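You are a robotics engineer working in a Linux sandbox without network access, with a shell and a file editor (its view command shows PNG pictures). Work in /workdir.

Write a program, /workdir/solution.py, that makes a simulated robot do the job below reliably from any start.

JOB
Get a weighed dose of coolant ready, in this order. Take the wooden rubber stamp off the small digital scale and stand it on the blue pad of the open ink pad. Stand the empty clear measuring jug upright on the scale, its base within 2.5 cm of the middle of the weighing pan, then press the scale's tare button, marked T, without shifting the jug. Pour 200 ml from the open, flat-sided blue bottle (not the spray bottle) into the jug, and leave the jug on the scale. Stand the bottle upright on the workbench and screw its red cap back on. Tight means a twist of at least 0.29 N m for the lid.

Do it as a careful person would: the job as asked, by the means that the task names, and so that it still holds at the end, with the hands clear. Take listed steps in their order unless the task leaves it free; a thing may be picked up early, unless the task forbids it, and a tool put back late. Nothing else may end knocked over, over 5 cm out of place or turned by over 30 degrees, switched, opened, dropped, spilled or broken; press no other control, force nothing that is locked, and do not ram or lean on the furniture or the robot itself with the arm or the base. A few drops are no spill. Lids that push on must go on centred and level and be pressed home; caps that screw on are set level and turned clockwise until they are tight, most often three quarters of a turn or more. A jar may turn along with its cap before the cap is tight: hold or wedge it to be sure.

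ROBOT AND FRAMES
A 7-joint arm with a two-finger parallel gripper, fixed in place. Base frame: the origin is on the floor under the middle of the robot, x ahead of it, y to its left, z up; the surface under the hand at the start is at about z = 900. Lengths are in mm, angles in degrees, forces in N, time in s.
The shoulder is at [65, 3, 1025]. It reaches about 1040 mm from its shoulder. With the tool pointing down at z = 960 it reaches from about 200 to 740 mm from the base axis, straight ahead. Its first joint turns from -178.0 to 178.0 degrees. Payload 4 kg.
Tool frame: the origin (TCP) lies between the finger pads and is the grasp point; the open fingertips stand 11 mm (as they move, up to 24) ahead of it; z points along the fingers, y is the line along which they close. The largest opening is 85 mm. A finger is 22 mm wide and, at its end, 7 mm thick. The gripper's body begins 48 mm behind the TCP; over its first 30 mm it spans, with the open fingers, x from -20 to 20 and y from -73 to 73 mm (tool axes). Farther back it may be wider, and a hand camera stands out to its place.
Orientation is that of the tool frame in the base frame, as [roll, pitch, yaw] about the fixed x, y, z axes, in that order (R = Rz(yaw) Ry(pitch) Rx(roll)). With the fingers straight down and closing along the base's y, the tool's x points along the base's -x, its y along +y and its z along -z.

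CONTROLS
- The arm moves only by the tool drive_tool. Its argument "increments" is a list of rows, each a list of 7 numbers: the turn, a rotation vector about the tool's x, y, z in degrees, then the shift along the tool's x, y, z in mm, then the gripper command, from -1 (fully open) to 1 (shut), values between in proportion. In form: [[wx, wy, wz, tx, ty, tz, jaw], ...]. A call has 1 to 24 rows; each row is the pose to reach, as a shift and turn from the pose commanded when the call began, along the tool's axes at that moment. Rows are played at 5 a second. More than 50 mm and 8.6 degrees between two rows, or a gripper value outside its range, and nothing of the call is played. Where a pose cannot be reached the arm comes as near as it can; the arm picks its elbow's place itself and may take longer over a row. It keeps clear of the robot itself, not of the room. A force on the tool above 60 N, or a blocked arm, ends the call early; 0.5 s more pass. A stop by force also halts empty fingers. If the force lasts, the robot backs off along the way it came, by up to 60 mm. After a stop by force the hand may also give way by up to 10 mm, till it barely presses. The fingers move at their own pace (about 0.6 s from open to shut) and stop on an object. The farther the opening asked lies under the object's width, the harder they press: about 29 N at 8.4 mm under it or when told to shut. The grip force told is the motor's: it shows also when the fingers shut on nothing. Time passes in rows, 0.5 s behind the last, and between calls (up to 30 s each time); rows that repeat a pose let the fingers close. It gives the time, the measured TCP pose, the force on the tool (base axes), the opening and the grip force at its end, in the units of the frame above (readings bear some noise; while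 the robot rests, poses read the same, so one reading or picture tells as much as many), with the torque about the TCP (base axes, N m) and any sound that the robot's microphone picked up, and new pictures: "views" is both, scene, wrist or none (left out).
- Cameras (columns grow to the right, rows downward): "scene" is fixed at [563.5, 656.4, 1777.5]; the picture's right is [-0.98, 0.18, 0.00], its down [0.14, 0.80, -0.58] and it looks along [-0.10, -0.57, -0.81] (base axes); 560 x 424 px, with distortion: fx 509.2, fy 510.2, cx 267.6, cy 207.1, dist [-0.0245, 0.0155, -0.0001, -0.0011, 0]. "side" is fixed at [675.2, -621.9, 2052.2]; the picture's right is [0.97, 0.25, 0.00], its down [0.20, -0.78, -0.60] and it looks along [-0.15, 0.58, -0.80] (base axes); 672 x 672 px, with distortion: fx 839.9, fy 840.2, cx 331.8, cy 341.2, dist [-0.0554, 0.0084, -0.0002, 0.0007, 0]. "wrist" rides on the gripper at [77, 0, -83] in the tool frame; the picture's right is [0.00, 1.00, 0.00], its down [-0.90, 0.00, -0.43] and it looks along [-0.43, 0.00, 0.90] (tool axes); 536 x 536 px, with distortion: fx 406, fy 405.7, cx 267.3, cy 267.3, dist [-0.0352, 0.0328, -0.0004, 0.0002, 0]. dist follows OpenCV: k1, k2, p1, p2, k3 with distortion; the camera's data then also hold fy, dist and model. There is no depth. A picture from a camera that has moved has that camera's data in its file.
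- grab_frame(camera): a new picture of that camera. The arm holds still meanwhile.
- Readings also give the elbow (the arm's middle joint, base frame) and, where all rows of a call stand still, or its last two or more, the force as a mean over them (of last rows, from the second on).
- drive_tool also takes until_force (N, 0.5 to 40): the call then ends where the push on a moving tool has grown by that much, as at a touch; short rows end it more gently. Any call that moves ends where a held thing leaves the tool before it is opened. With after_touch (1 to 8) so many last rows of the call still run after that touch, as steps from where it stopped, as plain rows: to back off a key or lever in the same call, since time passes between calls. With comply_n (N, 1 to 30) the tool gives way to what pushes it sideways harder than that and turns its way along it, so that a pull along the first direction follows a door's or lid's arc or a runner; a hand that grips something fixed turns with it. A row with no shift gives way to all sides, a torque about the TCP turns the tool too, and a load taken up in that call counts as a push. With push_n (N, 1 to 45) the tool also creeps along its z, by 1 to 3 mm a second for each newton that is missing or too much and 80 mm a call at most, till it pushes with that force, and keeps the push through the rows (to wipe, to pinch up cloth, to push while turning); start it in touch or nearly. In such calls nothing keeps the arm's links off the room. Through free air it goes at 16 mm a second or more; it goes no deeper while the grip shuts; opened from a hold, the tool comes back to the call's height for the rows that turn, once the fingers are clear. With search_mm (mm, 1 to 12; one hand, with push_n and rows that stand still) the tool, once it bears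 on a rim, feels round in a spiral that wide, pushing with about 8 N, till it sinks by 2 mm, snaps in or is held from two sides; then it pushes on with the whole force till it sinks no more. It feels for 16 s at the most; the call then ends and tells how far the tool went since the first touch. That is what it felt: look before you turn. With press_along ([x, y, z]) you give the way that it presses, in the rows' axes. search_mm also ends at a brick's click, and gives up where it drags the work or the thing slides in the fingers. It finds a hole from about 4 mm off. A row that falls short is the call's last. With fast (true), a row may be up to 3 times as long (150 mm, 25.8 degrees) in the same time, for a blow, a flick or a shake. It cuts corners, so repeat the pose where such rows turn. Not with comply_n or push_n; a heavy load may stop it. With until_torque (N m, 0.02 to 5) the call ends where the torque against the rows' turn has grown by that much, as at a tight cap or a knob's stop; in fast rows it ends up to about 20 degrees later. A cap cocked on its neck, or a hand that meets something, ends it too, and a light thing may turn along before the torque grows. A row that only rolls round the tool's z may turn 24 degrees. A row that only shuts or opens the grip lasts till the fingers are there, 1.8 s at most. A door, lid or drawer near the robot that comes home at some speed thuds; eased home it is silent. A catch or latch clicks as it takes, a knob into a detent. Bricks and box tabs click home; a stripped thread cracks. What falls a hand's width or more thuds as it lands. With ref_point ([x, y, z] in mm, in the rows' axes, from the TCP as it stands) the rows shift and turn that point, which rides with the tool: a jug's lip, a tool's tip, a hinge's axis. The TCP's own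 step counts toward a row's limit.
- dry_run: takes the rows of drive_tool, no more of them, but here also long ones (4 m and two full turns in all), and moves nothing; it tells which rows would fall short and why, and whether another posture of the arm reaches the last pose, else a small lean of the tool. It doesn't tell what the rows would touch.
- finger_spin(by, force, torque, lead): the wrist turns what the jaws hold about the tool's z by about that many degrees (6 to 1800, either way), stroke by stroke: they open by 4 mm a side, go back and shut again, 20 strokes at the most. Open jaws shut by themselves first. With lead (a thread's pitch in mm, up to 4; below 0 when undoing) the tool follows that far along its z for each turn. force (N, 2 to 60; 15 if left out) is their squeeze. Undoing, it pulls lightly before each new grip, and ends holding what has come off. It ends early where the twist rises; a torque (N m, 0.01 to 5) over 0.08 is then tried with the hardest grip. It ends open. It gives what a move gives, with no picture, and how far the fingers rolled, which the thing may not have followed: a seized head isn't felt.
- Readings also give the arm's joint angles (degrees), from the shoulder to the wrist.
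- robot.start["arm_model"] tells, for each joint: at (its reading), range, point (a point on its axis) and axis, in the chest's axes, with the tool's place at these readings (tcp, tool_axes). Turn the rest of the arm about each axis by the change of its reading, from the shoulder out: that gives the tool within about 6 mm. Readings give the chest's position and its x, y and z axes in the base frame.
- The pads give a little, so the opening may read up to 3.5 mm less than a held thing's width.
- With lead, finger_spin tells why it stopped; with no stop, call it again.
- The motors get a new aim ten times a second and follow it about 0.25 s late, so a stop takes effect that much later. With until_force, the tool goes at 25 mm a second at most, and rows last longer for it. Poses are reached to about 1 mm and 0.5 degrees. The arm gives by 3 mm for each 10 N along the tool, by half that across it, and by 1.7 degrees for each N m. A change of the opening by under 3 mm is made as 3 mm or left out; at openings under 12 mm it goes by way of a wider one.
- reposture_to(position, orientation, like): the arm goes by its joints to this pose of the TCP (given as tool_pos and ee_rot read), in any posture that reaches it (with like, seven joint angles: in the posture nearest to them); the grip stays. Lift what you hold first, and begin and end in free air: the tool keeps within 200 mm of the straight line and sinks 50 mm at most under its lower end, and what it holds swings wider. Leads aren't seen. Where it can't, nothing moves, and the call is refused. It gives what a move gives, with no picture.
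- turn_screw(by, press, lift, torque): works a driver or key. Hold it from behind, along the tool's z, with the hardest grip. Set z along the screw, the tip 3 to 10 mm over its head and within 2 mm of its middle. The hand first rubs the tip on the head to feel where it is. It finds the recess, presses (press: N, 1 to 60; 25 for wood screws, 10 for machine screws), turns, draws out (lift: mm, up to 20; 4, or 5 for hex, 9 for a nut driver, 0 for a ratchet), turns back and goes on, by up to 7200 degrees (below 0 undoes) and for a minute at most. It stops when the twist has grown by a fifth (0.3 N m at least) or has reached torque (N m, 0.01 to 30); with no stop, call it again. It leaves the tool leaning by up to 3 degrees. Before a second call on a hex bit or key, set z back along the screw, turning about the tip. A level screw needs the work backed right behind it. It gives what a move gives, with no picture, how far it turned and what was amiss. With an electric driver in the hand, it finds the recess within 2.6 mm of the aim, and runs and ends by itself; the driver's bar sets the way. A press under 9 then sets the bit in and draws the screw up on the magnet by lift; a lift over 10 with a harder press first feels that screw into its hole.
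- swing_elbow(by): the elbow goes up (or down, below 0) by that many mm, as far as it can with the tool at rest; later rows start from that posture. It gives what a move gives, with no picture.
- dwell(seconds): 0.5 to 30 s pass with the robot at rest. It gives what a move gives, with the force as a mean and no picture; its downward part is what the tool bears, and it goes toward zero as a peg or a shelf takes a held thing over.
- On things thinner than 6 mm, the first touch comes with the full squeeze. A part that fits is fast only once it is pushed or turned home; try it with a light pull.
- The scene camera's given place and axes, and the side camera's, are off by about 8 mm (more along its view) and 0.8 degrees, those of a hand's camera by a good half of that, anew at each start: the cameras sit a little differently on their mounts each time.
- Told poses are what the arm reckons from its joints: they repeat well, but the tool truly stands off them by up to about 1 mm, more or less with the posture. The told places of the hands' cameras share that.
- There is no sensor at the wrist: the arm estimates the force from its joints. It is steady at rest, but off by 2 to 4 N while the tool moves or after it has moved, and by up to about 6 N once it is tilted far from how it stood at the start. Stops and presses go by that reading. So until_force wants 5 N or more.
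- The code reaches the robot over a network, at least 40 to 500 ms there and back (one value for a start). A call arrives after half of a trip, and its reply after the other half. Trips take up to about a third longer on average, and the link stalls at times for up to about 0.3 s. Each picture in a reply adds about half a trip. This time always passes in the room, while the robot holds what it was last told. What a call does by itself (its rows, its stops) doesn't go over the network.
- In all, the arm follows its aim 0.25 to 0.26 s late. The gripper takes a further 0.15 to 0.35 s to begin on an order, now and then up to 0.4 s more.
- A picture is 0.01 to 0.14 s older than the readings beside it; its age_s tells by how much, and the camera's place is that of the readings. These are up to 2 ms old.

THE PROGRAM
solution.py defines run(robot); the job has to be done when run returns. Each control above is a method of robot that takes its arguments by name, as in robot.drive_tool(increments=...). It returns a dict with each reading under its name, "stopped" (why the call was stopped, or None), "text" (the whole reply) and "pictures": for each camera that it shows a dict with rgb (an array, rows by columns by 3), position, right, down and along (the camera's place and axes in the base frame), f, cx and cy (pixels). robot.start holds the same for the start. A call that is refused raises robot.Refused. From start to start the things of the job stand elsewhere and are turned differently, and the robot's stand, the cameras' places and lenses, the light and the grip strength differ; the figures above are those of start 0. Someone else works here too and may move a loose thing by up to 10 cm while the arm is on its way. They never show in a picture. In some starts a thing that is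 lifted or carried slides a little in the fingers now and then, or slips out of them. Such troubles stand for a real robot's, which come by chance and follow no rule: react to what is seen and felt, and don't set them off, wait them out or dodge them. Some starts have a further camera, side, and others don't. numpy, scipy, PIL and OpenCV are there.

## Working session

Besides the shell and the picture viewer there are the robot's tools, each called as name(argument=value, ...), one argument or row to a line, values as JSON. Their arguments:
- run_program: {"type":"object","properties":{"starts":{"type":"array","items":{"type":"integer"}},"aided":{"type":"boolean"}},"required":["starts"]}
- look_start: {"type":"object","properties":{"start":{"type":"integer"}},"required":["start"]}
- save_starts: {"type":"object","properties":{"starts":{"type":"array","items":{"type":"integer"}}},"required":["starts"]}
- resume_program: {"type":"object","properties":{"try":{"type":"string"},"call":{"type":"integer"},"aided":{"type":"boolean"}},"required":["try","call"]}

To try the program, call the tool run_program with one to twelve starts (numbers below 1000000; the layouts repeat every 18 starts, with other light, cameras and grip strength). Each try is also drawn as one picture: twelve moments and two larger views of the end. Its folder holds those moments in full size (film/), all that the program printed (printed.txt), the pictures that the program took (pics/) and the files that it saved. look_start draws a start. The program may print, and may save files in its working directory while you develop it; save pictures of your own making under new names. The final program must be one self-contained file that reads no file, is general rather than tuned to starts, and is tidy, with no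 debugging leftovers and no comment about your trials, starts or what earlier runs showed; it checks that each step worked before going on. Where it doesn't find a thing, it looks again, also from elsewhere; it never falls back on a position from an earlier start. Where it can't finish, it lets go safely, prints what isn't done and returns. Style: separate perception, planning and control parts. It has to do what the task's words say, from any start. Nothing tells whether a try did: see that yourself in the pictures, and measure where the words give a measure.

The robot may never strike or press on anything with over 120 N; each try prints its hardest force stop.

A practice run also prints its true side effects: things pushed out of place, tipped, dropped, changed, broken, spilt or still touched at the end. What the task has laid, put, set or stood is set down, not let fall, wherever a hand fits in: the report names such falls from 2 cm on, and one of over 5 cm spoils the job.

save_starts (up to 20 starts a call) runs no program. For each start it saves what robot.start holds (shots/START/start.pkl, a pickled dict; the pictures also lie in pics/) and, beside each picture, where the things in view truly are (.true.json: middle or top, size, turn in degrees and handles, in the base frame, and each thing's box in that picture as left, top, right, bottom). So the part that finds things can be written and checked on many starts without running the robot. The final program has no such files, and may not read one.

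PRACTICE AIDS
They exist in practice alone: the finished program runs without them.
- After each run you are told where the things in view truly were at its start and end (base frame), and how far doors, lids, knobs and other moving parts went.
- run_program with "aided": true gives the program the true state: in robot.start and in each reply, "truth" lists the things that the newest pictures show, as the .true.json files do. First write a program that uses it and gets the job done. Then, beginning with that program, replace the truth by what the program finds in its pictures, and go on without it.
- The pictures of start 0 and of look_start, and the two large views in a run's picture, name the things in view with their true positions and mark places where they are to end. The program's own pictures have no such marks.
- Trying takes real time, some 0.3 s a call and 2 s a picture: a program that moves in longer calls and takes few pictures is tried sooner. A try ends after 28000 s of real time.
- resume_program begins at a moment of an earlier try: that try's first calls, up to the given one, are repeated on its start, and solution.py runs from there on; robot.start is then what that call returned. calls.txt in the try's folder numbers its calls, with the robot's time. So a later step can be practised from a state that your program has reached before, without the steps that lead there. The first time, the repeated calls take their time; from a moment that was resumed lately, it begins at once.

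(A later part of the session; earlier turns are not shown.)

```bash
cd /workdir && cat src/15_display.py && sed -n 1,330p src/20_planning.py
```

```text
def bow(x, y, half_width, half_height, first=0, last=360):
    angles = np.radians(np.linspace(first, last, 24))
    return list(zip(x + half_width * np.cos(angles), y + half_height * np.sin(angles)))


class Display:
    """Reads the grams off the scale."""

    PIXELS_PER_MM = 3.0
    PITCH = 11.39
    SIZES = {1: 1.06, 2: 1.06, 3: 0.98}     # mm for each unit of the strokes, by the number of digits
    STROKES = {
        "0": [bow(5.7, 8.2, 3.45, 5, 0, 180) + bow(5.7, 5.9, 3.45, 5, 180, 360) + [(9.15, 8.2)]],
        "1": [[(2.4, 11.2), (6.2, 13.1), (6.2, 1)], [(2.4, 1), (9.7, 1)]],
        "2": [bow(5.7, 10.1, 3.4, 3, 170, -35) + [(2.8, 3.2), (1.9, 1.1), (9.6, 1.1)]],
        "3": [bow(5.6, 10.3, 3.3, 2.9, 165, -100), bow(5.6, 4.1, 3.6, 3.1, 100, -165)],
        "4": [[(8.05, 1), (8.05, 13.1), (7.2, 13.1), (1.4, 4), (10.3, 3.9)]],
        "5": [[(9, 13.05), (2.7, 13.05), (2.3, 7.2)] + bow(5.7, 4.6, 3.7, 3.6, 130, -155)],
        "6": [bow(5.9, 4.6, 3.35, 3.7), bow(6, 6.9, 3.85, 6.3, 45, 215)],
        "7": [[(1.9, 12.9), (9.4, 12.9), (6.6, 8.2), (5.1, 4.6), (4.5, 1)]],
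        "8": [bow(5.7, 10.4, 3.2, 2.9), bow(5.7, 4.1, 3.55, 3.3)],
        "9": [bow(5.5, 9.5, 3.35, 3.7), bow(5.4, 7.2, 3.85, 6.3, 225, 395)],
        "g": [bow(5.8, 5.5, 3.6, 4.4), [(9.8, 9.8)] + bow(6.1, 0, 3.7, 3.4, 0, -145)],
    }

    @classmethod
    def _glyph(cls, sign, blur):
        """The picture of a sign, at the size at which the display is sampled."""
        fine = 3 * cls.PIXELS_PER_MM
        lines = [np.int32(fine * (np.array(stroke) - [-0.3, 15.2]) * [1, -1]) for stroke in cls.STROKES[sign]]
        image = cv2.polylines(np.zeros((round(20 * fine), round(12 * fine)), np.uint8), lines, False, 1)
        image = cv2.dilate(image, cv2.getStructuringElement(cv2.MORPH_ELLIPSE, (round(2.8 * fine), round(2.1 * fine))))
        return cv2.GaussianBlur(np.float32(image), (0, 0), max(blur, 0.4) * fine)[1::3, 1::3]

    @classmethod
    def _likeness(cls, ink, blur):
        """How like each sign the picture is at each place, whatever the slope of the glare."""
        glyphs = [cls._glyph(sign, blur) for sign in cls.STROKES]
        slopes = [(ramp - ramp.mean()) / norm(ramp - ramp.mean()) for ramp in np.indices(glyphs[0].shape, np.float32)]
        glyphs = [glyph - sum(slope * (slope * glyph).sum() for slope in slopes) for glyph in glyphs]
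        answers = np.array([cv2.matchTemplate(ink, pattern, cv2.TM_CCOEFF_NORMED) for pattern in slopes + glyphs])
        return answers[2:] / np.sqrt(np.maximum(1 - (answers[:2] ** 2).sum(0), 0.1))

    @classmethod
    def _best_text(cls, view, scale, reach, count):
        """The likeliest number of so many digits, and the likeness of each sign of its text."""
        down, right = (np.arange(-half - reach, half + reach, cls.SIZES[count] / cls.PIXELS_PER_MM) for half in (13, 28))
        spots = DISPLAY - np.stack(np.meshgrid(down, right, [0], indexing="ij"), -1)[:, :, 0]
        light = np.exp(sample(view.tones, view.project(apply(scale, spots)))[..., 0])
        likeness = cls._likeness(light.mean() - light, 0.62 * view.mm_per_pixel(apply(scale, DISPLAY)))
        starts = [round(cls.PIXELS_PER_MM * cls.PITCH * place) for place in [*range(count), count + 0.5]]
        cells = [likeness[:, :, start:start + likeness.shape[2] - starts[-1]] for start in starts]
        best = np.array([cell[:10].max(0) for cell in cells[:-1]] + [cells[-1][10]])
        row, column = np.unravel_index(best.sum(0).argmax(), best.shape[1:])
        return int("".join(str(cell[:10, row, column].argmax()) for cell in cells[:-1])), best[:, row, column]

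    @classmethod
    def read(cls, view, scale, reach=10):
        """The grams shown within `reach` of where the display should be, or None."""
        grams, likeness = max((cls._best_text(view, scale, reach, count) for count in cls.SIZES),
                              key=lambda text: (text[1] - 0.6).sum())
        return grams if likeness.min() > 0.75 else None

# ======================================================================================
# Planning
# ======================================================================================

# The room that each thing takes up: boxes (low corner, high corner, radius of the upright
# edges) in the thing's frame. The frame of the sheet folder lies under its red grip and also
# carries what is built in with it: the press, the cabinet and the wall.
SOLIDS = {
    "scale": [((-128, -85, 0), (92, 85, 19), 15)],
    "stamp": [((-31, -16, 0), (31, 16, 25), 2), ((-17, -17, 25), (17, 17, 78), 17)],
    "pad": [((-55, -36, 0), (55, 108, 16), 2)],
    "jug": [((-55, -55, 0), (55, 55, 70), 55), ((-61, -61, 70), (61, 61, 146), 61),
            ((-74, -15, 120), (-50, 15, 146), 10), ((50, -10, 25), (101, 10, 135), 2)],
    "bottle": [((-59, -29, 0), (59, 29, 165), 12), ((-48, -26, 165), (48, 26, 185), 15),
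               ((-32, -23, 185), (32, 23, 200), 20), ((-18, -18, 200), (18, 18, 223), 18)],
    "cap": [((-20, -20, 0), (20, 20, 22), 20)],
    "spray": [((-48, -48, 0), (48, 48, 160), 48), ((-72, -72, 160), (72, 72, 245), 72)],
    "folder": [((176, -133, 0), (326, 133, 97), 2), ((140, -106, 60), (178, 106, 85), 2),
               ((-14, -87, 30), (14, 87, 58), 2), ((0, -87, 35), (148, -73, 66), 2),
               ((0, 73, 35), (148, 87, 66), 2),
               ((258, -106, 90), (312, 106, 202), 2), ((280, -68, 165), (396, 68, 195), 22),
               ((13, 260, 0), (273, 415, 45), 2), ((58, 280, 0), (263, 380, 260), 2),
               ((103, 275, 200), (148, 315, 490), 2), ((493, 50, 0), (654, 460, 330), 2),
               ((654, -1500, 0), (900, 600, 1500), 2)],
}
ROBOT_SOLIDS = [((-900, 148, 700), (-21, 216, 1800), 34)]     # the stand's mast, and no way round it

HOVER = 110.0           # how far before a grasp the hand stops to look
RETREAT = 80.0
ROOM = 22.0             # clearance sought on the way
CAP_GRIP = 29.0         # height of the tool's origin over the foot of the held cap
BODY_GRIP = shift(-14.5, 0, 120) @ hand(0, 82)       # so deep that the palm backs the bottle
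BODY_LEAD = np.array([shift(-70, 0, 290) @ hand(0, 58), shift(-40, 0, 215) @ hand(0, 80),
                      shift(-30, 0, 126) @ hand(0, 82)])
CORNER = 0.55
SAFE_TILT, FIRST_TILT, LAST_TILT = 25.0, 50.0, 95.0

WIDTHS = {"stamp": 31.5, "jug": 6.0, "bottle": 34.0, "cap": 39.5}      # at knob, rim, neck and cap
BODY_WIDTH = 57.0

Plan = namedtuple("Plan", "posture opening width grip lead way")
Pour = namedtuple("Pour", "bottle plan route side last_tilt")


class Kinematics:
    """The seven-joint arm. All methods work on stacks of postures."""

    UPPER, FORE, HAND = 420.76, 314.34, 309.5
    LINKS = np.array([[0, 0, 0], [0, -5.38, 0], [0, -6.4, 210.38], [0, 6.38, 210.38],
                      [0, 6.4, 208.44], [0, 0.2, 105.9], [0, 0.15, 167.5], [0, 0, 142.0]])
    AXES = ((2, 1), (1, 1), (2, -1), (1, 1), (2, -1), (1, 1), (2, -1))      # axis and sense
    LOW = np.array([-175, -126, -175, 2, -175, -117, -175.0])
    HIGH = np.array([175, 126, 175, 145, 175, 117, 175.0])
    ELBOW_SWINGS = np.radians(np.arange(-84, 85, 14.0))

    def __init__(self, chest):
        self.shoulder = np.asarray(chest, float) + [60, 0, 0]

    def forward(self, joints):
        """The tool's frame, a point on each joint's axis, and the axes."""
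        angles = np.radians(joints)
        stack = angles.shape[:-1]
        basis = np.tile(np.eye(3), stack + (1, 1))
        point, points, axes = self.shoulder, [], []
        for joint, (axis, sense) in enumerate(self.AXES):
            point = point + basis @ self.LINKS[joint]
            points.append(point)
            axes.append(sense * basis[..., axis])
            cos, sin = np.cos(angles[..., joint, None]), sense * np.sin(angles[..., joint, None])
            i, j = (axis + 1) % 3, (axis + 2) % 3
            basis[..., i], basis[..., j] = (cos * basis[..., i] + sin * basis[..., j],
                                            cos * basis[..., j] - sin * basis[..., i])
        tool = np.tile(np.eye(4), stack + (1, 1))
        tool[..., :3, :3] = basis * [-1, -1, 1]
        tool[..., :3, 3] = point + basis @ self.LINKS[7]
        return tool, np.stack(points, -2), np.stack(axes, -2)

    def postures(self, tools):
        """For each tool frame a choice of postures that reach it; NaN where it is too far."""
        wrist = (tools[..., :3, 3] - self.HAND * tools[..., :3, 2] - self.shoulder)[..., None, :]
        far, out = norm(wrist, axis=-1, keepdims=True), unit(wrist)
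        with np.errstate(invalid="ignore"):
            bend = np.arccos((far ** 2 - self.UPPER ** 2 - self.FORE ** 2) / (2 * self.UPPER * self.FORE))
            rise = np.arccos((far ** 2 + self.UPPER ** 2 - self.FORE ** 2) / (2 * far * self.UPPER))
        above = unit(UP - out * out[..., 2:])
        swings = self.ELBOW_SWINGS[:, None]
        toward_elbow = above * np.cos(swings) + np.cross(out, above) * np.sin(swings)
        hinge = np.cross(toward_elbow, out)

        def link(angle):
            along = out * np.cos(angle) + toward_elbow * np.sin(angle)
            return np.stack([np.cross(hinge, along), hinge, along], -1)

        def zyz(m, flip):
            return (np.arctan2(flip * m[..., 1, 2], flip * m[..., 0, 2]),
                    flip * np.arccos(np.clip(m[..., 2, 2], -1, 1)),
                    np.arctan2(flip * m[..., 2, 1], -flip * m[..., 2, 0]))

        upper = link(rise)
        rest = np.swapaxes(link(rise - bend), -1, -2) @ (tools[..., None, :3, :3] * [-1, -1, 1])
        found = []
        for shoulder_flip, wrist_flip in itertools.product((1, -1), repeat=2):
            (q1, q2, q3), (q5, q6, q7) = zyz(upper, shoulder_flip), zyz(rest, wrist_flip)
            found.append(np.stack([q1, q2, -q3, bend[..., 0] + 0 * q1, -q5, q6, -q7], -1))
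        return np.degrees(np.concatenate(found, -2))

    def slack(self, joints):
        """How far a posture is from the joints' stops and from the arm's full stretch."""
        slack = np.minimum(joints - self.LOW, self.HIGH - joints).min(-1)
        return np.nan_to_num(np.minimum(slack, 0.7 * (joints[..., 3] - 14)), nan=-99.0)

    def track(self, joints, path):
        """The postures that the drive takes along a path, and whether it keeps to the path."""
        lever, trace = 300.0, []
        keeps = np.ones(len(joints), bool)
        for goal in path:
            before = joints
            for _ in range(2):
                tool, points, axes = self.forward(joints)
                twist = np.cross(tool[:, :3, :3], goal[:3, :3], axisa=1, axisb=0).sum(1) / 2
                error = np.hstack([goal[:3, 3] - tool[:, :3, 3], lever * twist])
                effect = np.concatenate([np.cross(axes, tool[:, None, :3, 3] - points), lever * axes], 2)
                gram = np.swapaxes(effect, 1, 2) @ effect + 60 * np.eye(6)
                joints = joints + np.degrees(effect @ np.linalg.solve(gram, error[..., None]))[..., 0]
            keeps &= (norm(error, axis=1) < 12) & (np.abs(joints - before).max(1) < 18)
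            trace.append(joints)
        return np.stack(trace, 1), keeps

    def bearing_to(self, point):
        return bearing(point[:3] - self.shoulder)

    @staticmethod
    def overview(heading, reach=0.0):
        """The hand high above everything, its camera looking down; farther out with more `reach`."""
        return np.array([heading, 5 + reach, 0, 31 - 0.5 * reach, 0, 112 - 0.6 * reach, 0.0])


def hand_spheres(opening):
    """Spheres (x, y, z, radius) in the tool's frame that enclose the hand."""
    pad, tip = opening / 2 + 2, fingertip_reach(opening)
    paired = [(0, pad, tip - 9, 11), (0, pad + 3, tip - 27, 14), (0, pad + 10, tip - 52, 22),
              (0, pad / 2 + 27, -68, 24), (56, 24, -156, 27)]
    single = [(0, 0, -72, 26), (-36, 0, -104, 26), (82, 0, -102, 23), (55, 0, -115, 20),
              (0, 0, -310, 60)] + [(0, 0, z, 43) for z in range(-125, -280, -36)]
    return np.array(single + [(x, side * y, z, r) for x, y, z, r in paired for side in (1, -1)], float)


def skin(name):
    """Points all over a thing, in its frame."""
    points = []
    for low, high, corner in SOLIDS[name]:
        size, middle = np.subtract(high, low), np.add(high, low) / 2
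        count = 16 if corner > 30 else 8 if corner > 5 else 4
        for z in np.linspace(low[2], high[2], 2 + int(size[2] // 60)):
            points.append(slab(size[0], size[1], corner, z, middle[:2], count))
            if size[0] - 2 * corner > 60:
                points.append([[middle[0], low[1], z], [middle[0], high[1], z]])
    return np.vstack(points)


def laden_spheres(name, grip, width):
    """Spheres in the tool's frame that enclose the hand and the thing in it."""
    return np.vstack([hand_spheres(width), np.pad(apply(inv(grip), skin(name)), ((0, 0), (0, 1)))])


def stays_clear(room, wanted):
    """Whether clearances along a path reach what is wanted, but for tight places at its ends."""
    steps = np.arange(len(room))
    near_ends = np.minimum(room[0] + 2 * steps, room[-1] + 2 * steps[::-1]) - 4
    return bool((room >= np.minimum(wanted, near_ends)).all())


def lead_in(grip):
    """Where the hand stops to look on its way into a grip."""
    return [grip @ shift(z=-HOVER), grip @ shift(z=-45)]


def at_height(frame, z):
    return shift(z=z - frame[2, 3]) @ frame


class PourArc:
    """The frames of the bottle as it tips with its lip over the jug.

    The held bottle hides all of the hand camera's picture but the upper corners. So as it tips
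    it also swings about its lip, to keep the scale's display in the corner given by `side`.
    """

    def __init__(self, scale, jug, grip, side):
        self.rim = apply(jug, (0, 0, JUG_HEIGHT)) - 8 * scale[:3, 0]
        digits = apply(scale, DISPLAY + [0, 5, 0])
        self.tilts = np.arange(FIRST_TILT, LAST_TILT + 1, 5.0)
        angles, swings = np.array([yaw_of(scale) - 110 * side, 15.0 * side]), []
        for tilt in self.tilts:
            corner = np.array([CORNER * side, np.interp(tilt, [50, 70, 95], [-0.18, -0.38, -0.52])])

            def miss(candidate):
                seen = apply(inv(self._frame(tilt, *candidate) @ grip @ WRIST_CAMERA), digits)
                return seen[:2] / seen[2] - corner

            angles = least_squares(miss, angles).x
            swings.append(angles)
        self.swings = np.array(swings)

    def _frame(self, tilt, heading, roll):
        behind = np.interp(tilt, [25, 45], [70, 15])
        above = np.interp(tilt, [25, 45, 60, 90], [135, 112, 88, 58])
        return (standing(self.rim, heading) @ shift(-behind, 0, above) @ turn("y", tilt)
                @ shift(-NECK_RADIUS, 0, -218) @ turn("z", roll))

    def frame(self, tilt, swung_as_at=None):
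        swung = max(tilt, 1.6 * FIRST_TILT - 0.6 * tilt - 3) if swung_as_at is None else swung_as_at
        return self._frame(tilt, *(np.interp(swung, self.tilts, column) for column in self.swings.T))

    def frames(self, first, last):
        return [self.frame(tilt) for tilt in np.linspace(first, last, 2 + int(abs(last - first) // 6))]


class Planner:
    """Chooses grasps and ways among the things in `places`, which the caller keeps up to date."""

    def __init__(self, kinematics, places):
        self.kinematics = kinematics
        self.places = places

    # ---- clearances

    def room(self, centres, radii, ignore=()):
        """The least clearance in each set (last axis but one) of spheres."""
        least = np.full(centres.shape[:-1], 150.0)
        things = [(frame, SOLIDS[name]) for name, frame in self.places.items() if name not in ignore]
        for frame, boxes in things + [(np.eye(4), ROBOT_SOLIDS)]:
            x, y, z = np.moveaxis(apply(inv(frame), centres), -1, 0)
            for low, high, corner in boxes:
                over = np.maximum(low[2] - z, z - high[2])
                ahead = np.maximum(low[0] - x, x - high[0])
                aside = np.maximum(low[1] - y, y - high[1])
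                near = np.maximum(np.maximum(ahead, aside), over) < least
                ahead, aside, over = ahead[near] + corner, aside[near] + corner, over[near]
                level = self._box_distance(ahead, aside) - corner
                least[near] = np.minimum(least[near], self._box_distance(level, over))
        return (least - radii).min(-1)

    @staticmethod
    def _box_distance(a, b):
        return np.hypot(np.maximum(a, 0), np.maximum(b, 0)) + np.minimum(np.maximum(a, b), 0)

    def sweep(self, frames, spheres, ignore=()):
        return self.room(apply(frames, spheres[:, :3]), spheres[:, 3], ignore)

    def arm_room(self, joints, ignore=()):
        """The clearance of the arm's links from the room, and of the hand from the arm."""
        tool, points, _ = self.kinematics.forward(joints)
        shoulder, elbow, wrist = (points[..., i, None, :] for i in (1, 3, 5))
        shares = np.linspace(0, 1, 6)[:, None]
        upper, fore = shoulder + shares * (elbow - shoulder), elbow + shares * (wrist - elbow)
        links = np.concatenate([upper, fore], -2)
        trunk = np.concatenate([upper, shoulder - 70 * UP, shoulder - 140 * UP], -2)
        spheres = hand_spheres(OPEN / 2)
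        gaps = norm(apply(tool, spheres[:, :3])[..., None, :, :] - trunk[..., None, :], axis=-1)
        own = (gaps - spheres[:, 3]).min((-1, -2)) - 55
        return np.minimum.reduce([self.room(links, 52.0, ignore), links[..., 2].min(-1) - 52 - BENCH, own])

    # ---- postures and free travel

    def _follow(self, postures, keys, ignore):
        """Of these postures, those that get along the keys: their traces, and their least slack."""
        trace, keeps = self.kinematics.track(postures, fill_path(keys))
        slack = self.kinematics.slack(trace).min(1)
        good = keeps & (slack > 2)
        if good.any():
            good[good] = self.arm_room(trace[good, ::2], ignore).min(1) > 15
        return trace[good], slack[good]

    def can_follow(self, joints, keys, ignore=()):
        return len(self._follow(joints[None], keys, ignore)[0]) > 0

    def _traces(self, keys, ignore):
        """All the ways in which the arm gets along the keys, and the merit of each."""
        choice = self.kinematics.postures(keys[0])
        traces, slack = self._follow(choice[self.kinematics.slack(choice) > 2], keys, ignore)
        elbow_height = self.kinematics.forward(traces[:, 0])[1][:, 3, 2]
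        return traces, np.minimum(slack, 20) + 0.03 * elbow_height - 0.06 * np.abs(traces[:, 0, 2])

    def posture_for(self, keys, joints, ignore=()):
        """The best posture in which to begin a path of the tool, or None."""
        traces, merit = self._traces(keys, ignore)
        return traces[np.argmax(merit - 0.04 * norm(traces[:, 0] - joints, axis=1)), 0] if len(traces) else None

    def _route_faults(self, stops, spheres, ignore, upright, floor):
        """By how much each of some routes fails in clearance, joint range or uprightness."""
        shares = np.linspace(0, 1, int(np.clip(np.abs(np.diff(stops, axis=1)[..., :6]).max() / 4, 6, 30)))
        trace = np.concatenate([stops[:, [i]] + shares[:, None] * (stops[:, [i + 1]] - stops[:, [i]])
                                for i in range(stops.shape[1] - 1)], 1)
        tools = self.kinematics.forward(trace)[0]
        centres = apply(tools, spheres[:, :3])
        over_clutter = (centres[..., 2] - spheres[:, 3]).min(-1) - floor
        measures = [(np.minimum(self.room(centres, spheres[:, 3], ignore), over_clutter), 2 * ROOM),
                    (self.arm_room(trace, ignore), ROOM), (self.kinematics.slack(trace), 4)]
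        if upright is not None:
            measures.append((-np.degrees(np.arccos(np.clip(tools[..., 2, :3] @ upright, -1, 1))), -SAFE_TILT))
        fault = 0
        for value, wanted in measures:
            for end in (0, -1):
                wanted = np.minimum(wanted, value[:, [end]] + 0.4 * norm(trace - trace[:, [end]], axis=-1))
            fault = fault + np.maximum(wanted - value - 4, 0).max(1)
        return fault

    def route(self, start, goal, spheres, ignore=(), upright=None, floor=BENCH + 35):
        """The postures by which the arm gets from one posture to another, or None.

        `spheres` enclose the hand and its load; `upright` is a direction on the tool to keep up.
        """
        def lifted(joints, share):
            wrist = self.kinematics.forward(joints)[1][5]
            high = self.kinematics.overview(np.clip(self.kinematics.bearing_to(wrist), -85, 85))
            return joints + share * np.append((high - joints)[:6], 0)

        def judge(vias):
            stops = np.array([[start, *pair, goal] for pair in vias])
            faults = self._route_faults(stops, spheres, ignore, upright, floor)
            return faults, 10 * faults + np.abs(np.diff(stops, axis=1)).max(2).sum(1)

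        if not judge([[]])[0][0]:
            return [goal]
        vias = np.array([[lifted(start + part * (goal - start), a), lifted(goal + part * (start - goal), b)]
                         for part in (0, 0.3) for a, b in itertools.product((0.12, 0.3, 0.6, 1), repeat=2)])
        chance = np.random.default_rng(0)
        for spread in np.geomspace(16, 3, 14):
            faults, costs = judge(vias)
```

```bash
cd /workdir && sed -n 331,560p src/20_planning.py && cat src/30_control.py src/35_doser.py
```

```text
            if not faults.all():
                return [*vias[np.where(faults > 0, np.inf, costs).argmin()], goal]
            best = vias[np.argsort(costs)[:4]]
            vias = np.vstack([best[:1], best.mean(0) + chance.normal(0, spread, (31, 2, 7))])
        return None

    def _ranked(self, costs, keys, opening, ignore, least_room=5.0):
        """The options whose key frames the hand fits into and the arm reaches, best first."""
        slack = self.kinematics.slack(self.kinematics.postures(keys)).max(-1).min(-1)
        room = np.full(len(keys), -np.inf)
        room[slack > 2] = self.sweep(keys[slack > 2], hand_spheres(opening), ignore).min(-1, initial=99)
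        total = np.asarray(costs) + 1.5 * np.maximum(25 - room, 0) + 1.5 * np.maximum(15 - slack, 0)
        return [i for i in np.argsort(total) if room[i] > least_room]

    def viewpoint(self, point, joints, distance, swing=0.0, ignore=()):
        """A posture from which the hand's camera has a free view of a point, or None."""
        heading = self.kinematics.bearing_to(point) + swing
        options = list(itertools.product(range(-80, 81, 20), (10, 22, 35, 50, 65), (1, 0.8)))
        tools = np.array([hand(heading + yaw, lean) for yaw, lean, _ in options])
        for tool, (_, _, share) in zip(tools, options):
            tool[:3, 3] = point - apply(tool @ WRIST_CAMERA, share * distance * np.array([0, -0.12, 1]))
        costs = [0.2 * abs(yaw) + 0.4 * abs(lean - 25) + 60 * (1 - share) for yaw, lean, share in options]
        for i in self._ranked(costs, tools[:, None], OPEN, (), 2 * ROOM):
            sight = np.linspace(point, apply(tools[i], WRIST_CAMERA[:3, 3]), 12)[2:]
            posture = self.posture_for([tools[i]], joints)
            if posture is not None and self.room(sight, 0.0, ignore) > 15:
                return posture
        return None

    # ---- carrying

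    def _way_out(self, name, grip, spheres, start):
        """Frames that bring a standing thing out from under or beside its neighbours."""
        low, best = shift(z=9) @ start, (-np.inf, [])
        ignore = (name, "scale", "pad") if start[2, 3] > BENCH + 5 else (name,)
        for reach, angle in [(0, 0), *itertools.product((50, 100, 150), range(0, 360, 24))]:
            out = shift(*reach * turn("z", angle)[:3, 0]) @ low
            slide = self.sweep(fill_path([low, out], 15) @ grip, spheres, ignore)
            rise = self.sweep(fill_path([out, shift(z=70) @ out], 15) @ grip, spheres, ignore).min()
            if not reach and rise > 15:
                return []
            merit = (min(rise, ROOM) + 3 * min(slide.min() - min(slide[0], ROOM), 0)
                     + 0.5 * np.minimum(slide[:4], ROOM).mean() - 0.03 * reach)
            best = max(best, (merit, [low, out] if reach else []), key=lambda pair: pair[0])
        return best[1]

    def _ways(self, name, grip, spheres, start, end):
        """Free ways, short and low ones first, for a held thing from `start` to `end` in the air."""
        out = self._way_out(name, grip, spheres, start)
        start = out[-1] if out else start
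        across = unit(np.cross(UP, end[:3, 3] - start[:3, 3]))
        choices = itertools.product((55, 110, 180, 260), (0.5, 0.25, 0.75), (0, 70, -70, 150, -150, 240, -240))
        for height, share, offset in sorted(choices, key=lambda c: 1.3 * c[0] + abs(c[2])):
            up = at_height(start, max(BENCH + height, start[2, 3] + 35))
            over = at_height(end, max(BENCH + height, end[2, 3]))
            via = at_height(shift(*offset * across) @ blend(up, over, [share])[0], max(up[2, 3], over[2, 3]))
            straight = not offset and abs(over[2, 3] - up[2, 3]) < 35
            if straight and share != 0.5:
                continue
            way = [up] + [via] * (not straight) + [over] + [end] * bool(over[2, 3] > end[2, 3] + 1)
            rise = self.sweep(fill_path([start, up]) @ grip, spheres, (name,))
            room = self.sweep(fill_path(way) @ grip, spheres, (name,))
            if rise.min() > min(rise[0], 10) - 3 and room.min() > 5 and stays_clear(room, ROOM):
                yield out + way

    def carry(self, name, grip, width, start, end, joints, before, after):
        """A posture and a way for a held thing, between these keys of the tool, or None.

        With no keys before, the thing is in the hand already and the posture is `joints`.
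        """
        for way in itertools.islice(self._ways(name, grip, laden_spheres(name, grip, width), start, end), 6):
            keys = [*(way @ grip), *after]
            if len(before):
                posture = self.posture_for([*before, *keys], joints, (name,))
            else:
                posture = joints if self.can_follow(joints, [start @ grip, *keys], (name,)) else None
            if posture is not None:
                return posture, way
        return None

    def transfer(self, name, options, opening, joints, above):
        """The best plan for one of the options (cost, grip, goal) to move a thing, or None."""
        start = self.places[name]
        costs, grips, goals = (np.array(column) for column in zip(*options))
        keys = np.stack([start @ grips @ shift(z=-HOVER), start @ grips, shift(z=above) @ goals @ grips,
                         goals @ grips, goals @ grips @ shift(z=-RETREAT)], 1)
        for i in self._ranked(costs, keys, opening, (name,))[:30]:
            if self.posture_for(keys[i], joints, (name,)) is not None:
                found = self.carry(name, grips[i], WIDTHS[name], start, shift(z=above) @ goals[i],
                                   joints, keys[i, :2], keys[i, 3:])
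                if found:
                    return Plan(found[0], opening, WIDTHS[name], grips[i], lead_in(grips[i]), [*found[1], goals[i]])
        return None

    # ---- the steps of the job

    def stamp_to_pad(self, joints):
        """Take the stamp by its knob, and stand it lengthwise on the pad."""
        start, options = self.places["stamp"], []
        for flip in (0, 180):
            goal = self.places["pad"] @ standing((0, 0, PAD_HEIGHT), flip)
            for yaw, lean in itertools.product(range(0, 360, 15), (0, 12, 24, 36, 45)):
                grip = shift(z=KNOB_HEIGHT) @ hand(yaw, lean) @ shift(z=-3)
                options.append((0.6 * lean + 0.1 * apart(start, goal)[1] + self._awkward(goal @ grip), grip, goal))
        return self.transfer("stamp", options, 65.0, joints, above=70.0)

    def jug_to_scale(self, joints):
        """Pinch the jug's rim clear of handle and spout; stand it with the handle off the keys."""
        start, options = self.places["jug"], []
        turns = {0, 35, -35, round(np.clip(wrap(yaw_of(start) - yaw_of(self.places["scale"])), -50, 50))}
        for place, facing, lean in itertools.product((35, 45, 60, 75, 90, 105, 120, 135, 145), (90, -90), (0, 12, 24, 35)):
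            for side, handle in itertools.product((1, -1), turns):
                grip = (turn("z", side * place) @ shift(JUG_RADIUS - 2, 0, JUG_HEIGHT - 15) @ turn("y", 4)
                        @ hand(facing, lean) @ shift(z=-6))
                goal = self.places["scale"] @ standing((0, 0, PAN_HEIGHT), handle)
                cost = 0.4 * lean + 0.2 * abs(place - 90) + 0.3 * abs(handle) + self._awkward(start @ grip)
                options.append((cost, grip, goal))
        return self.transfer("jug", options, 42.0, joints, above=45.0)

    def bottle_to(self, goal, joints):
        """Take the bottle by its neck from above, and stand it at the goal."""
        start, options = self.places["bottle"], []
        for end, yaw, lean in itertools.product((goal, goal @ turn("z", 180)), range(0, 360, 15), (0, 12, 24)):
            grip = shift(z=NECK_HEIGHT + 5) @ hand(yaw, lean) @ shift(z=-8)
            options.append((lean + 0.1 * apart(start, end)[1] + self._awkward(start @ grip), grip, end))
        return self.transfer("bottle", options, 65.0, joints, above=35.0)

    def lift_cap(self, joints):
        """Take the cap squarely from above, and lift it."""
        start = self.places["cap"]
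        grips = np.array([shift(z=CAP_GRIP) @ hand(yaw) for yaw in range(0, 360, 10)])
        keys = np.stack([start @ grips @ shift(z=-share * HOVER) for share in (1, 0.5, 0.25, 0)], 1)
        for i in self._ranked([self._awkward(tool) for tool in keys[:, 0]], keys, 62.0, ("cap",)):
            posture = self.posture_for(keys[i], joints, ("cap",))
            if posture is not None:
                return Plan(posture, 62.0, WIDTHS["cap"], grips[i], lead_in(grips[i]), [shift(z=HOVER) @ start])
        return None

    def capping_posture(self):
        """The hand upright over the bottle's neck, its wrist wound back for a long turn, or None."""
        point = apply(self.places["bottle"], (0, 0, CAP_SEAT + CAP_GRIP + 42))
        heading = self.kinematics.bearing_to(point)
        choice = self.kinematics.postures(shift(*point) @ hand(heading + 165))
        choice = choice[self.kinematics.slack(choice) > 1]
        return choice[norm(choice - self.kinematics.overview(heading), axis=1).argmin()] if len(choice) else None

    def _awkward(self, tool):
        """A small cost for a hand that is turned with its camera toward the robot."""
        return 0.05 * abs(wrap(yaw_of(tool) - self.kinematics.bearing_to(tool[:3, 3])))

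    def press(self, joints):
        """A posture, and the frame on the scale in which the shut fingers touch the tare button."""
        away = bearing(BUTTON)
        options = list(itertools.product(range(0, 360, 20), (0, 45, -45, 80, -80), (2, 7, 12, 18)))
        touches = np.array([shift(*BUTTON) @ turn("z", away + way) @ turn("y", lean) @ hand(yaw) @ shift(z=-24)
                            for yaw, way, lean in options])
        tools = self.places["scale"] @ touches
        keys = np.stack([tools @ shift(z=-HOVER), tools @ shift(z=-HOVER / 2), tools], 1)
        costs = [option[2] + 2 * self._awkward(tool) for option, tool in zip(options, tools)]
        for i in self._ranked(costs, keys, 0.0, ("scale",), 12.0):
            posture = self.posture_for(keys[i], joints)
            if posture is not None:
                return Plan(posture, 0.0, 0.0, touches[i], lead_in(touches[i]), [])
        return None

    def _suits_capping(self, spots):
        """Whether an upright hand can work above these spots, with room for a bottle to turn."""
        tools = np.array([shift(*spot) @ shift(z=CAP_SEAT + 70) @ hand(self.kinematics.bearing_to(spot))
                          for spot in spots])
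        column = spots[:, None] + np.outer([10, 70, 140], UP)
        return ((self.kinematics.slack(self.kinematics.postures(tools)).max(-1) > 6)
                & (self.room(column, 0.0, ("bottle",)) > 72)
                & (norm(spots - self.places["cap"][:3, 3], axis=1) > 110))

    def _pouring_postures(self):
        """The postures from which the arm can tip the bottle, each with merit, side and last tilt."""
        for side in (1, -1):
            arc = PourArc(self.places["scale"], self.places["jug"], BODY_GRIP, side)
            for last in np.arange(LAST_TILT, 79, -3):
                tools = arc.frames(SAFE_TILT, last) @ BODY_GRIP
                traces, merits = self._traces(tools, ("bottle",))
                if len(traces) and self.sweep(tools, hand_spheres(BODY_WIDTH), ("bottle",)).min() > 10:
                    yield from ((trace[0], merit + last, side, last) for trace, merit in zip(traces, merits))
                    break

    def pours_from(self, bottles, costs):
        """Pours, best first, for those frames of the bottle at which the hand can take its body."""
        keys = np.array(bottles)[:, None] @ np.array([*BODY_LEAD, BODY_GRIP])
        pouring = list(self._pouring_postures())
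        spheres = laden_spheres("bottle", BODY_GRIP, BODY_WIDTH)
        for i in self._ranked(costs, keys, OPEN, ("bottle",), 15.0)[:200]:
            lifted = shift(z=110) @ bottles[i]
            taking = zip(*self._traces([*keys[i], lifted @ BODY_GRIP], ("bottle",)))
            pairs = sorted(itertools.product(taking, pouring),
                           key=lambda pair: 0.15 * norm(pair[0][0][-1] - pair[1][0]) - pair[0][1] - pair[1][1])
            for (trace, _), (posture, _, side, last) in pairs[:1]:
                route = self.route(trace[-1], posture, spheres, ("bottle",), BODY_GRIP[2, :3])
                if route:
                    plan = Plan(trace[0], OPEN, BODY_WIDTH, BODY_GRIP, BODY_LEAD, [lifted])
                    yield Pour(bottles[i], plan, route, side, last)

    def pour(self):
        """A pour that takes the bottle where it stands, or None."""
        bottle = self.places["bottle"]
        if not self._suits_capping(bottle[None, :3, 3])[0]:
            return None
        return next(self.pours_from([bottle, bottle @ turn("z", 180)], [0, 0]), None)

    def restand_bottle(self, are_bare, joints):
        """A plan that stands the bottle where it can be poured from and capped, or None."""
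        here = self.places["bottle"]
        steps = np.arange(-400, 401, 25.0)
        spots = here[:3, 3] + [(x, y, 0) for x in steps for y in steps]
        spots = spots[are_bare(spots, 62)]
        for wobble in ring(8, 0, count=4):
            spots = spots[self._suits_capping(spots + wobble)] if len(spots) else spots
        spots = spots[np.argsort(norm(spots - here[:3, 3], axis=1))[:40]]
        goals = [standing(spot, yaw) for spot in spots for yaw in range(0, 360, 15)]
        costs = [0.04 * apart(here, goal)[0] for goal in goals]
        for pour in self.pours_from(goals, costs) if goals else ():
            plan = self.bottle_to(pour.bottle, joints)
            if plan is not None:
                return plan
        return None


# ======================================================================================
# Control
# ======================================================================================

class Setback(Exception):
    """Something went wrong that a new attempt at the step may mend."""


def need(value, trouble):
    if value is None or value is False or value is np.False_:
        raise Setback(trouble)
    return value


class Arm:
    """The robot's controls in terms of frames, with the latest readings."""

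    MOST_ROWS = 24

    def __init__(self, robot, kinematics):
        self.robot, self.kinematics = robot, kinematics
        self.jaw = -1.0
        self._note(robot.start)

    def _note(self, reply):
        self.tool = shift(*reply["tool_pos"])
        self.tool[:3, :3] = Rotation.from_euler("xyz", reply["ee_rot"], degrees=True).as_matrix()
        self.joints = np.array(reply["joint angles"], float)
        self.gap, self.squeeze = reply["finger_gap"], reply["finger_force"]
        self.force, self.moment = np.array(reply["wrist_force"]), np.array(reply["moment"])
        self.clock, self.stopped, self.text = reply["clock"], reply.get("stopped"), reply.get("text", "")
        self.pictures = dict(reply.get("pictures") or {})

    def picture(self, camera):
        """A picture that was taken since the last move."""
        if camera not in self.pictures:
            self.pictures.update(self.robot.grab_frame(camera=camera)["pictures"])
        return self.pictures[camera]

    def wait(self, seconds):
        self._note(self.robot.dwell(seconds=seconds))

    def drive(self, path, **options):
        """Play the frames of a path as the rows of one call."""
        steps = inv(self.tool) @ np.array(path)
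        turns = Rotation.from_matrix(steps[:, :3, :3]).as_rotvec(degrees=True)
        self._play(np.column_stack([turns, steps[:, :3, 3]]), **options)

    def _play(self, rows, **options):
        increments = [[*map(float, row), self.jaw] for row in rows]
        self._note(self.robot.drive_tool(increments=increments, **options))

    def move(self, *keys, pace=1.0):
        """Go through these frames along straight lines, easing in and out of each."""
        keys = list(keys)
        while keys:
            rows = []
            while keys:
                here = rows[-1] if rows else self.tool
                leg = fill_path([here, keys[0]], 31 * pace, 5.4 * pace, eased=True)[1:]
                if len(leg) > self.MOST_ROWS:
                    keys.insert(0, blend(here, keys[0], [0.5])[0])
                elif len(rows) + len(leg) > self.MOST_ROWS:
                    break
                else:
                    rows.extend(leg)
                    keys.pop(0)
            self.drive(rows)
            distance, angle = apart(self.tool, rows[-1])
            need(not self.stopped, f"the arm was stopped ({self.stopped})")
            need(distance < 10 and angle < 4, "the arm fell short of its way")

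    def rise_to(self, z):
        self.move(at_height(self.tool, z))

    def glide(self, keys):
        """Go slowly through frames that lie close together, without a stop at each."""
        path = fill_path([self.tool, *keys], 16, 3.2)[1:]
        for rows in np.array_split(path, np.ceil(len(path) / self.MOST_ROWS)):
            self.drive(rows)
            need(not self.stopped, f"the arm was stopped ({self.stopped})")

    def feel(self, key, force, mm=5.0, **options):
        """Go straight toward a frame, and tell whether the hand touched something first."""
        distance, _ = apart(self.tool, key)
        self.drive(fill_path([self.tool, key], max(mm, distance / 23.5), 5)[1:], until_force=force, **options)
        return self.stopped is not None

    def roll(self, degrees, step, **options):
        """Turn about the tool's own axis; clockwise from above for a hand that points down."""
        angles = np.linspace(0, degrees, 1 + int(np.clip(np.ceil(abs(degrees) / step), 1, self.MOST_ROWS)))[1:]
        self._play([[0, 0, angle, 0, 0, 0] for angle in angles], **options)

    def hold_still(self, rows, **options):
        self._play(np.zeros((rows, 6)), **options)

    def grip(self, opening):
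        jaw = float(1 - 2 * opening / OPEN)
        if jaw != self.jaw:
            self.jaw = jaw
            self.hold_still(2)

    def repose(self, joints):
        """Go to a posture along a straight line in the joints."""
        count = max(1, int(np.ceil(np.abs(joints - self.joints)[:6].max() / 60)))
        for posture in np.linspace(self.joints, joints, count + 1)[1:]:
            tool = self.kinematics.forward(posture)[0]
            angles = Rotation.from_matrix(tool[:3, :3]).as_euler("xyz", degrees=True)
            try:
                self._note(self.robot.reposture_to(position=tool[:3, 3].tolist(), orientation=angles.tolist(),
                                                   like=posture.tolist()))
            except self.robot.Refused:
                self.move(*self.kinematics.forward(np.linspace(self.joints, posture, 5)[1:])[0])
            need(not self.stopped, f"the arm was stopped ({self.stopped})")
            need(np.abs(self.joints - posture).max() < 45, "the arm took another posture than planned")


class Doser:
    """Tips the held bottle until the scale shows the dose. A ml of the coolant weighs a gram."""

    DOSE, SHORTFALL = 200, 4
    GRAMS_PER_DEGREE = 18.0     # what leaves the bottle for each further degree of tilt
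    AFTERFLOW = 0.9             # for how long the reading goes on rising, once the bottle is told back

    def __init__(self, arm, arc, last_tilt, weigh):
        self.arm, self.arc, self.last_tilt, self.weigh = arm, arc, last_tilt, weigh
        self.tilt = SAFE_TILT
        self.grams = None

    def swing_to(self, tilt):
        frames = self.arc.frames(self.tilt, tilt)[1:]
        self.tilt = max(self.tilt, tilt)
        self.arm.glide(frames @ BODY_GRIP)
        self.tilt = tilt

    def _tip(self, tilt):
        """Go to a tilt near by, and read the scale there."""
        self.tilt = min(tilt, self.last_tilt)
        self.arm.drive(fill_path([self.arm.tool, self.arc.frame(self.tilt) @ BODY_GRIP], 30, 5.5)[1:], views="wrist")
        need(not self.arm.stopped, f"the arm was stopped ({self.arm.stopped})")
        need(abs(self.arm.gap - BODY_WIDTH) < 4.5, "the bottle has slipped")
        likely = range(1000) if self.grams is None else range(self.grams - 8, self.grams + 90)
        self.grams = need(self.weigh(likely), "the scale cannot be read")

    def _stream(self):
        """Keep up a stream that thins toward the end, and return the tilt at which it would cease."""
        rate, stalls = 0.0, 0
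        while stalls < 5:
            grams, clock = self.grams, self.arm.clock
            wanted = np.clip((self.DOSE - grams) / 5, 3, 14)
            self._tip(self.tilt + self.cycle * rate / self.GRAMS_PER_DEGREE + 0.5 * (np.sqrt(wanted) - np.sqrt(rate)))
            self.cycle = min(self.arm.clock - clock, 2.0)
            rate = max(0.7 * (self.grams - grams) / (self.arm.clock - clock) + 0.3 * rate, 0)
            if self.grams + rate * (self.AFTERFLOW + self.cycle / 2) >= self.DOSE:
                return self.tilt - 0.5 * np.sqrt(rate)
            stalls += self.tilt >= self.last_tilt and self.grams <= grams
        raise Setback("no more comes out of the bottle")

    def pour(self):
        self.cycle = 1.2
        self.swing_to(FIRST_TILT - 2)
        self._tip(FIRST_TILT)
        for _ in range(4):
            if self.grams >= self.DOSE - self.SHORTFALL:
                break
            brink = self._stream()
            for back in (7, 8, 7):
                self._tip(brink - back)
            if self.grams < self.DOSE - self.SHORTFALL:
                self._tip(brink - 3)
        need(self.grams >= self.DOSE - self.SHORTFALL, "the dose is still short")
        return self.grams
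```

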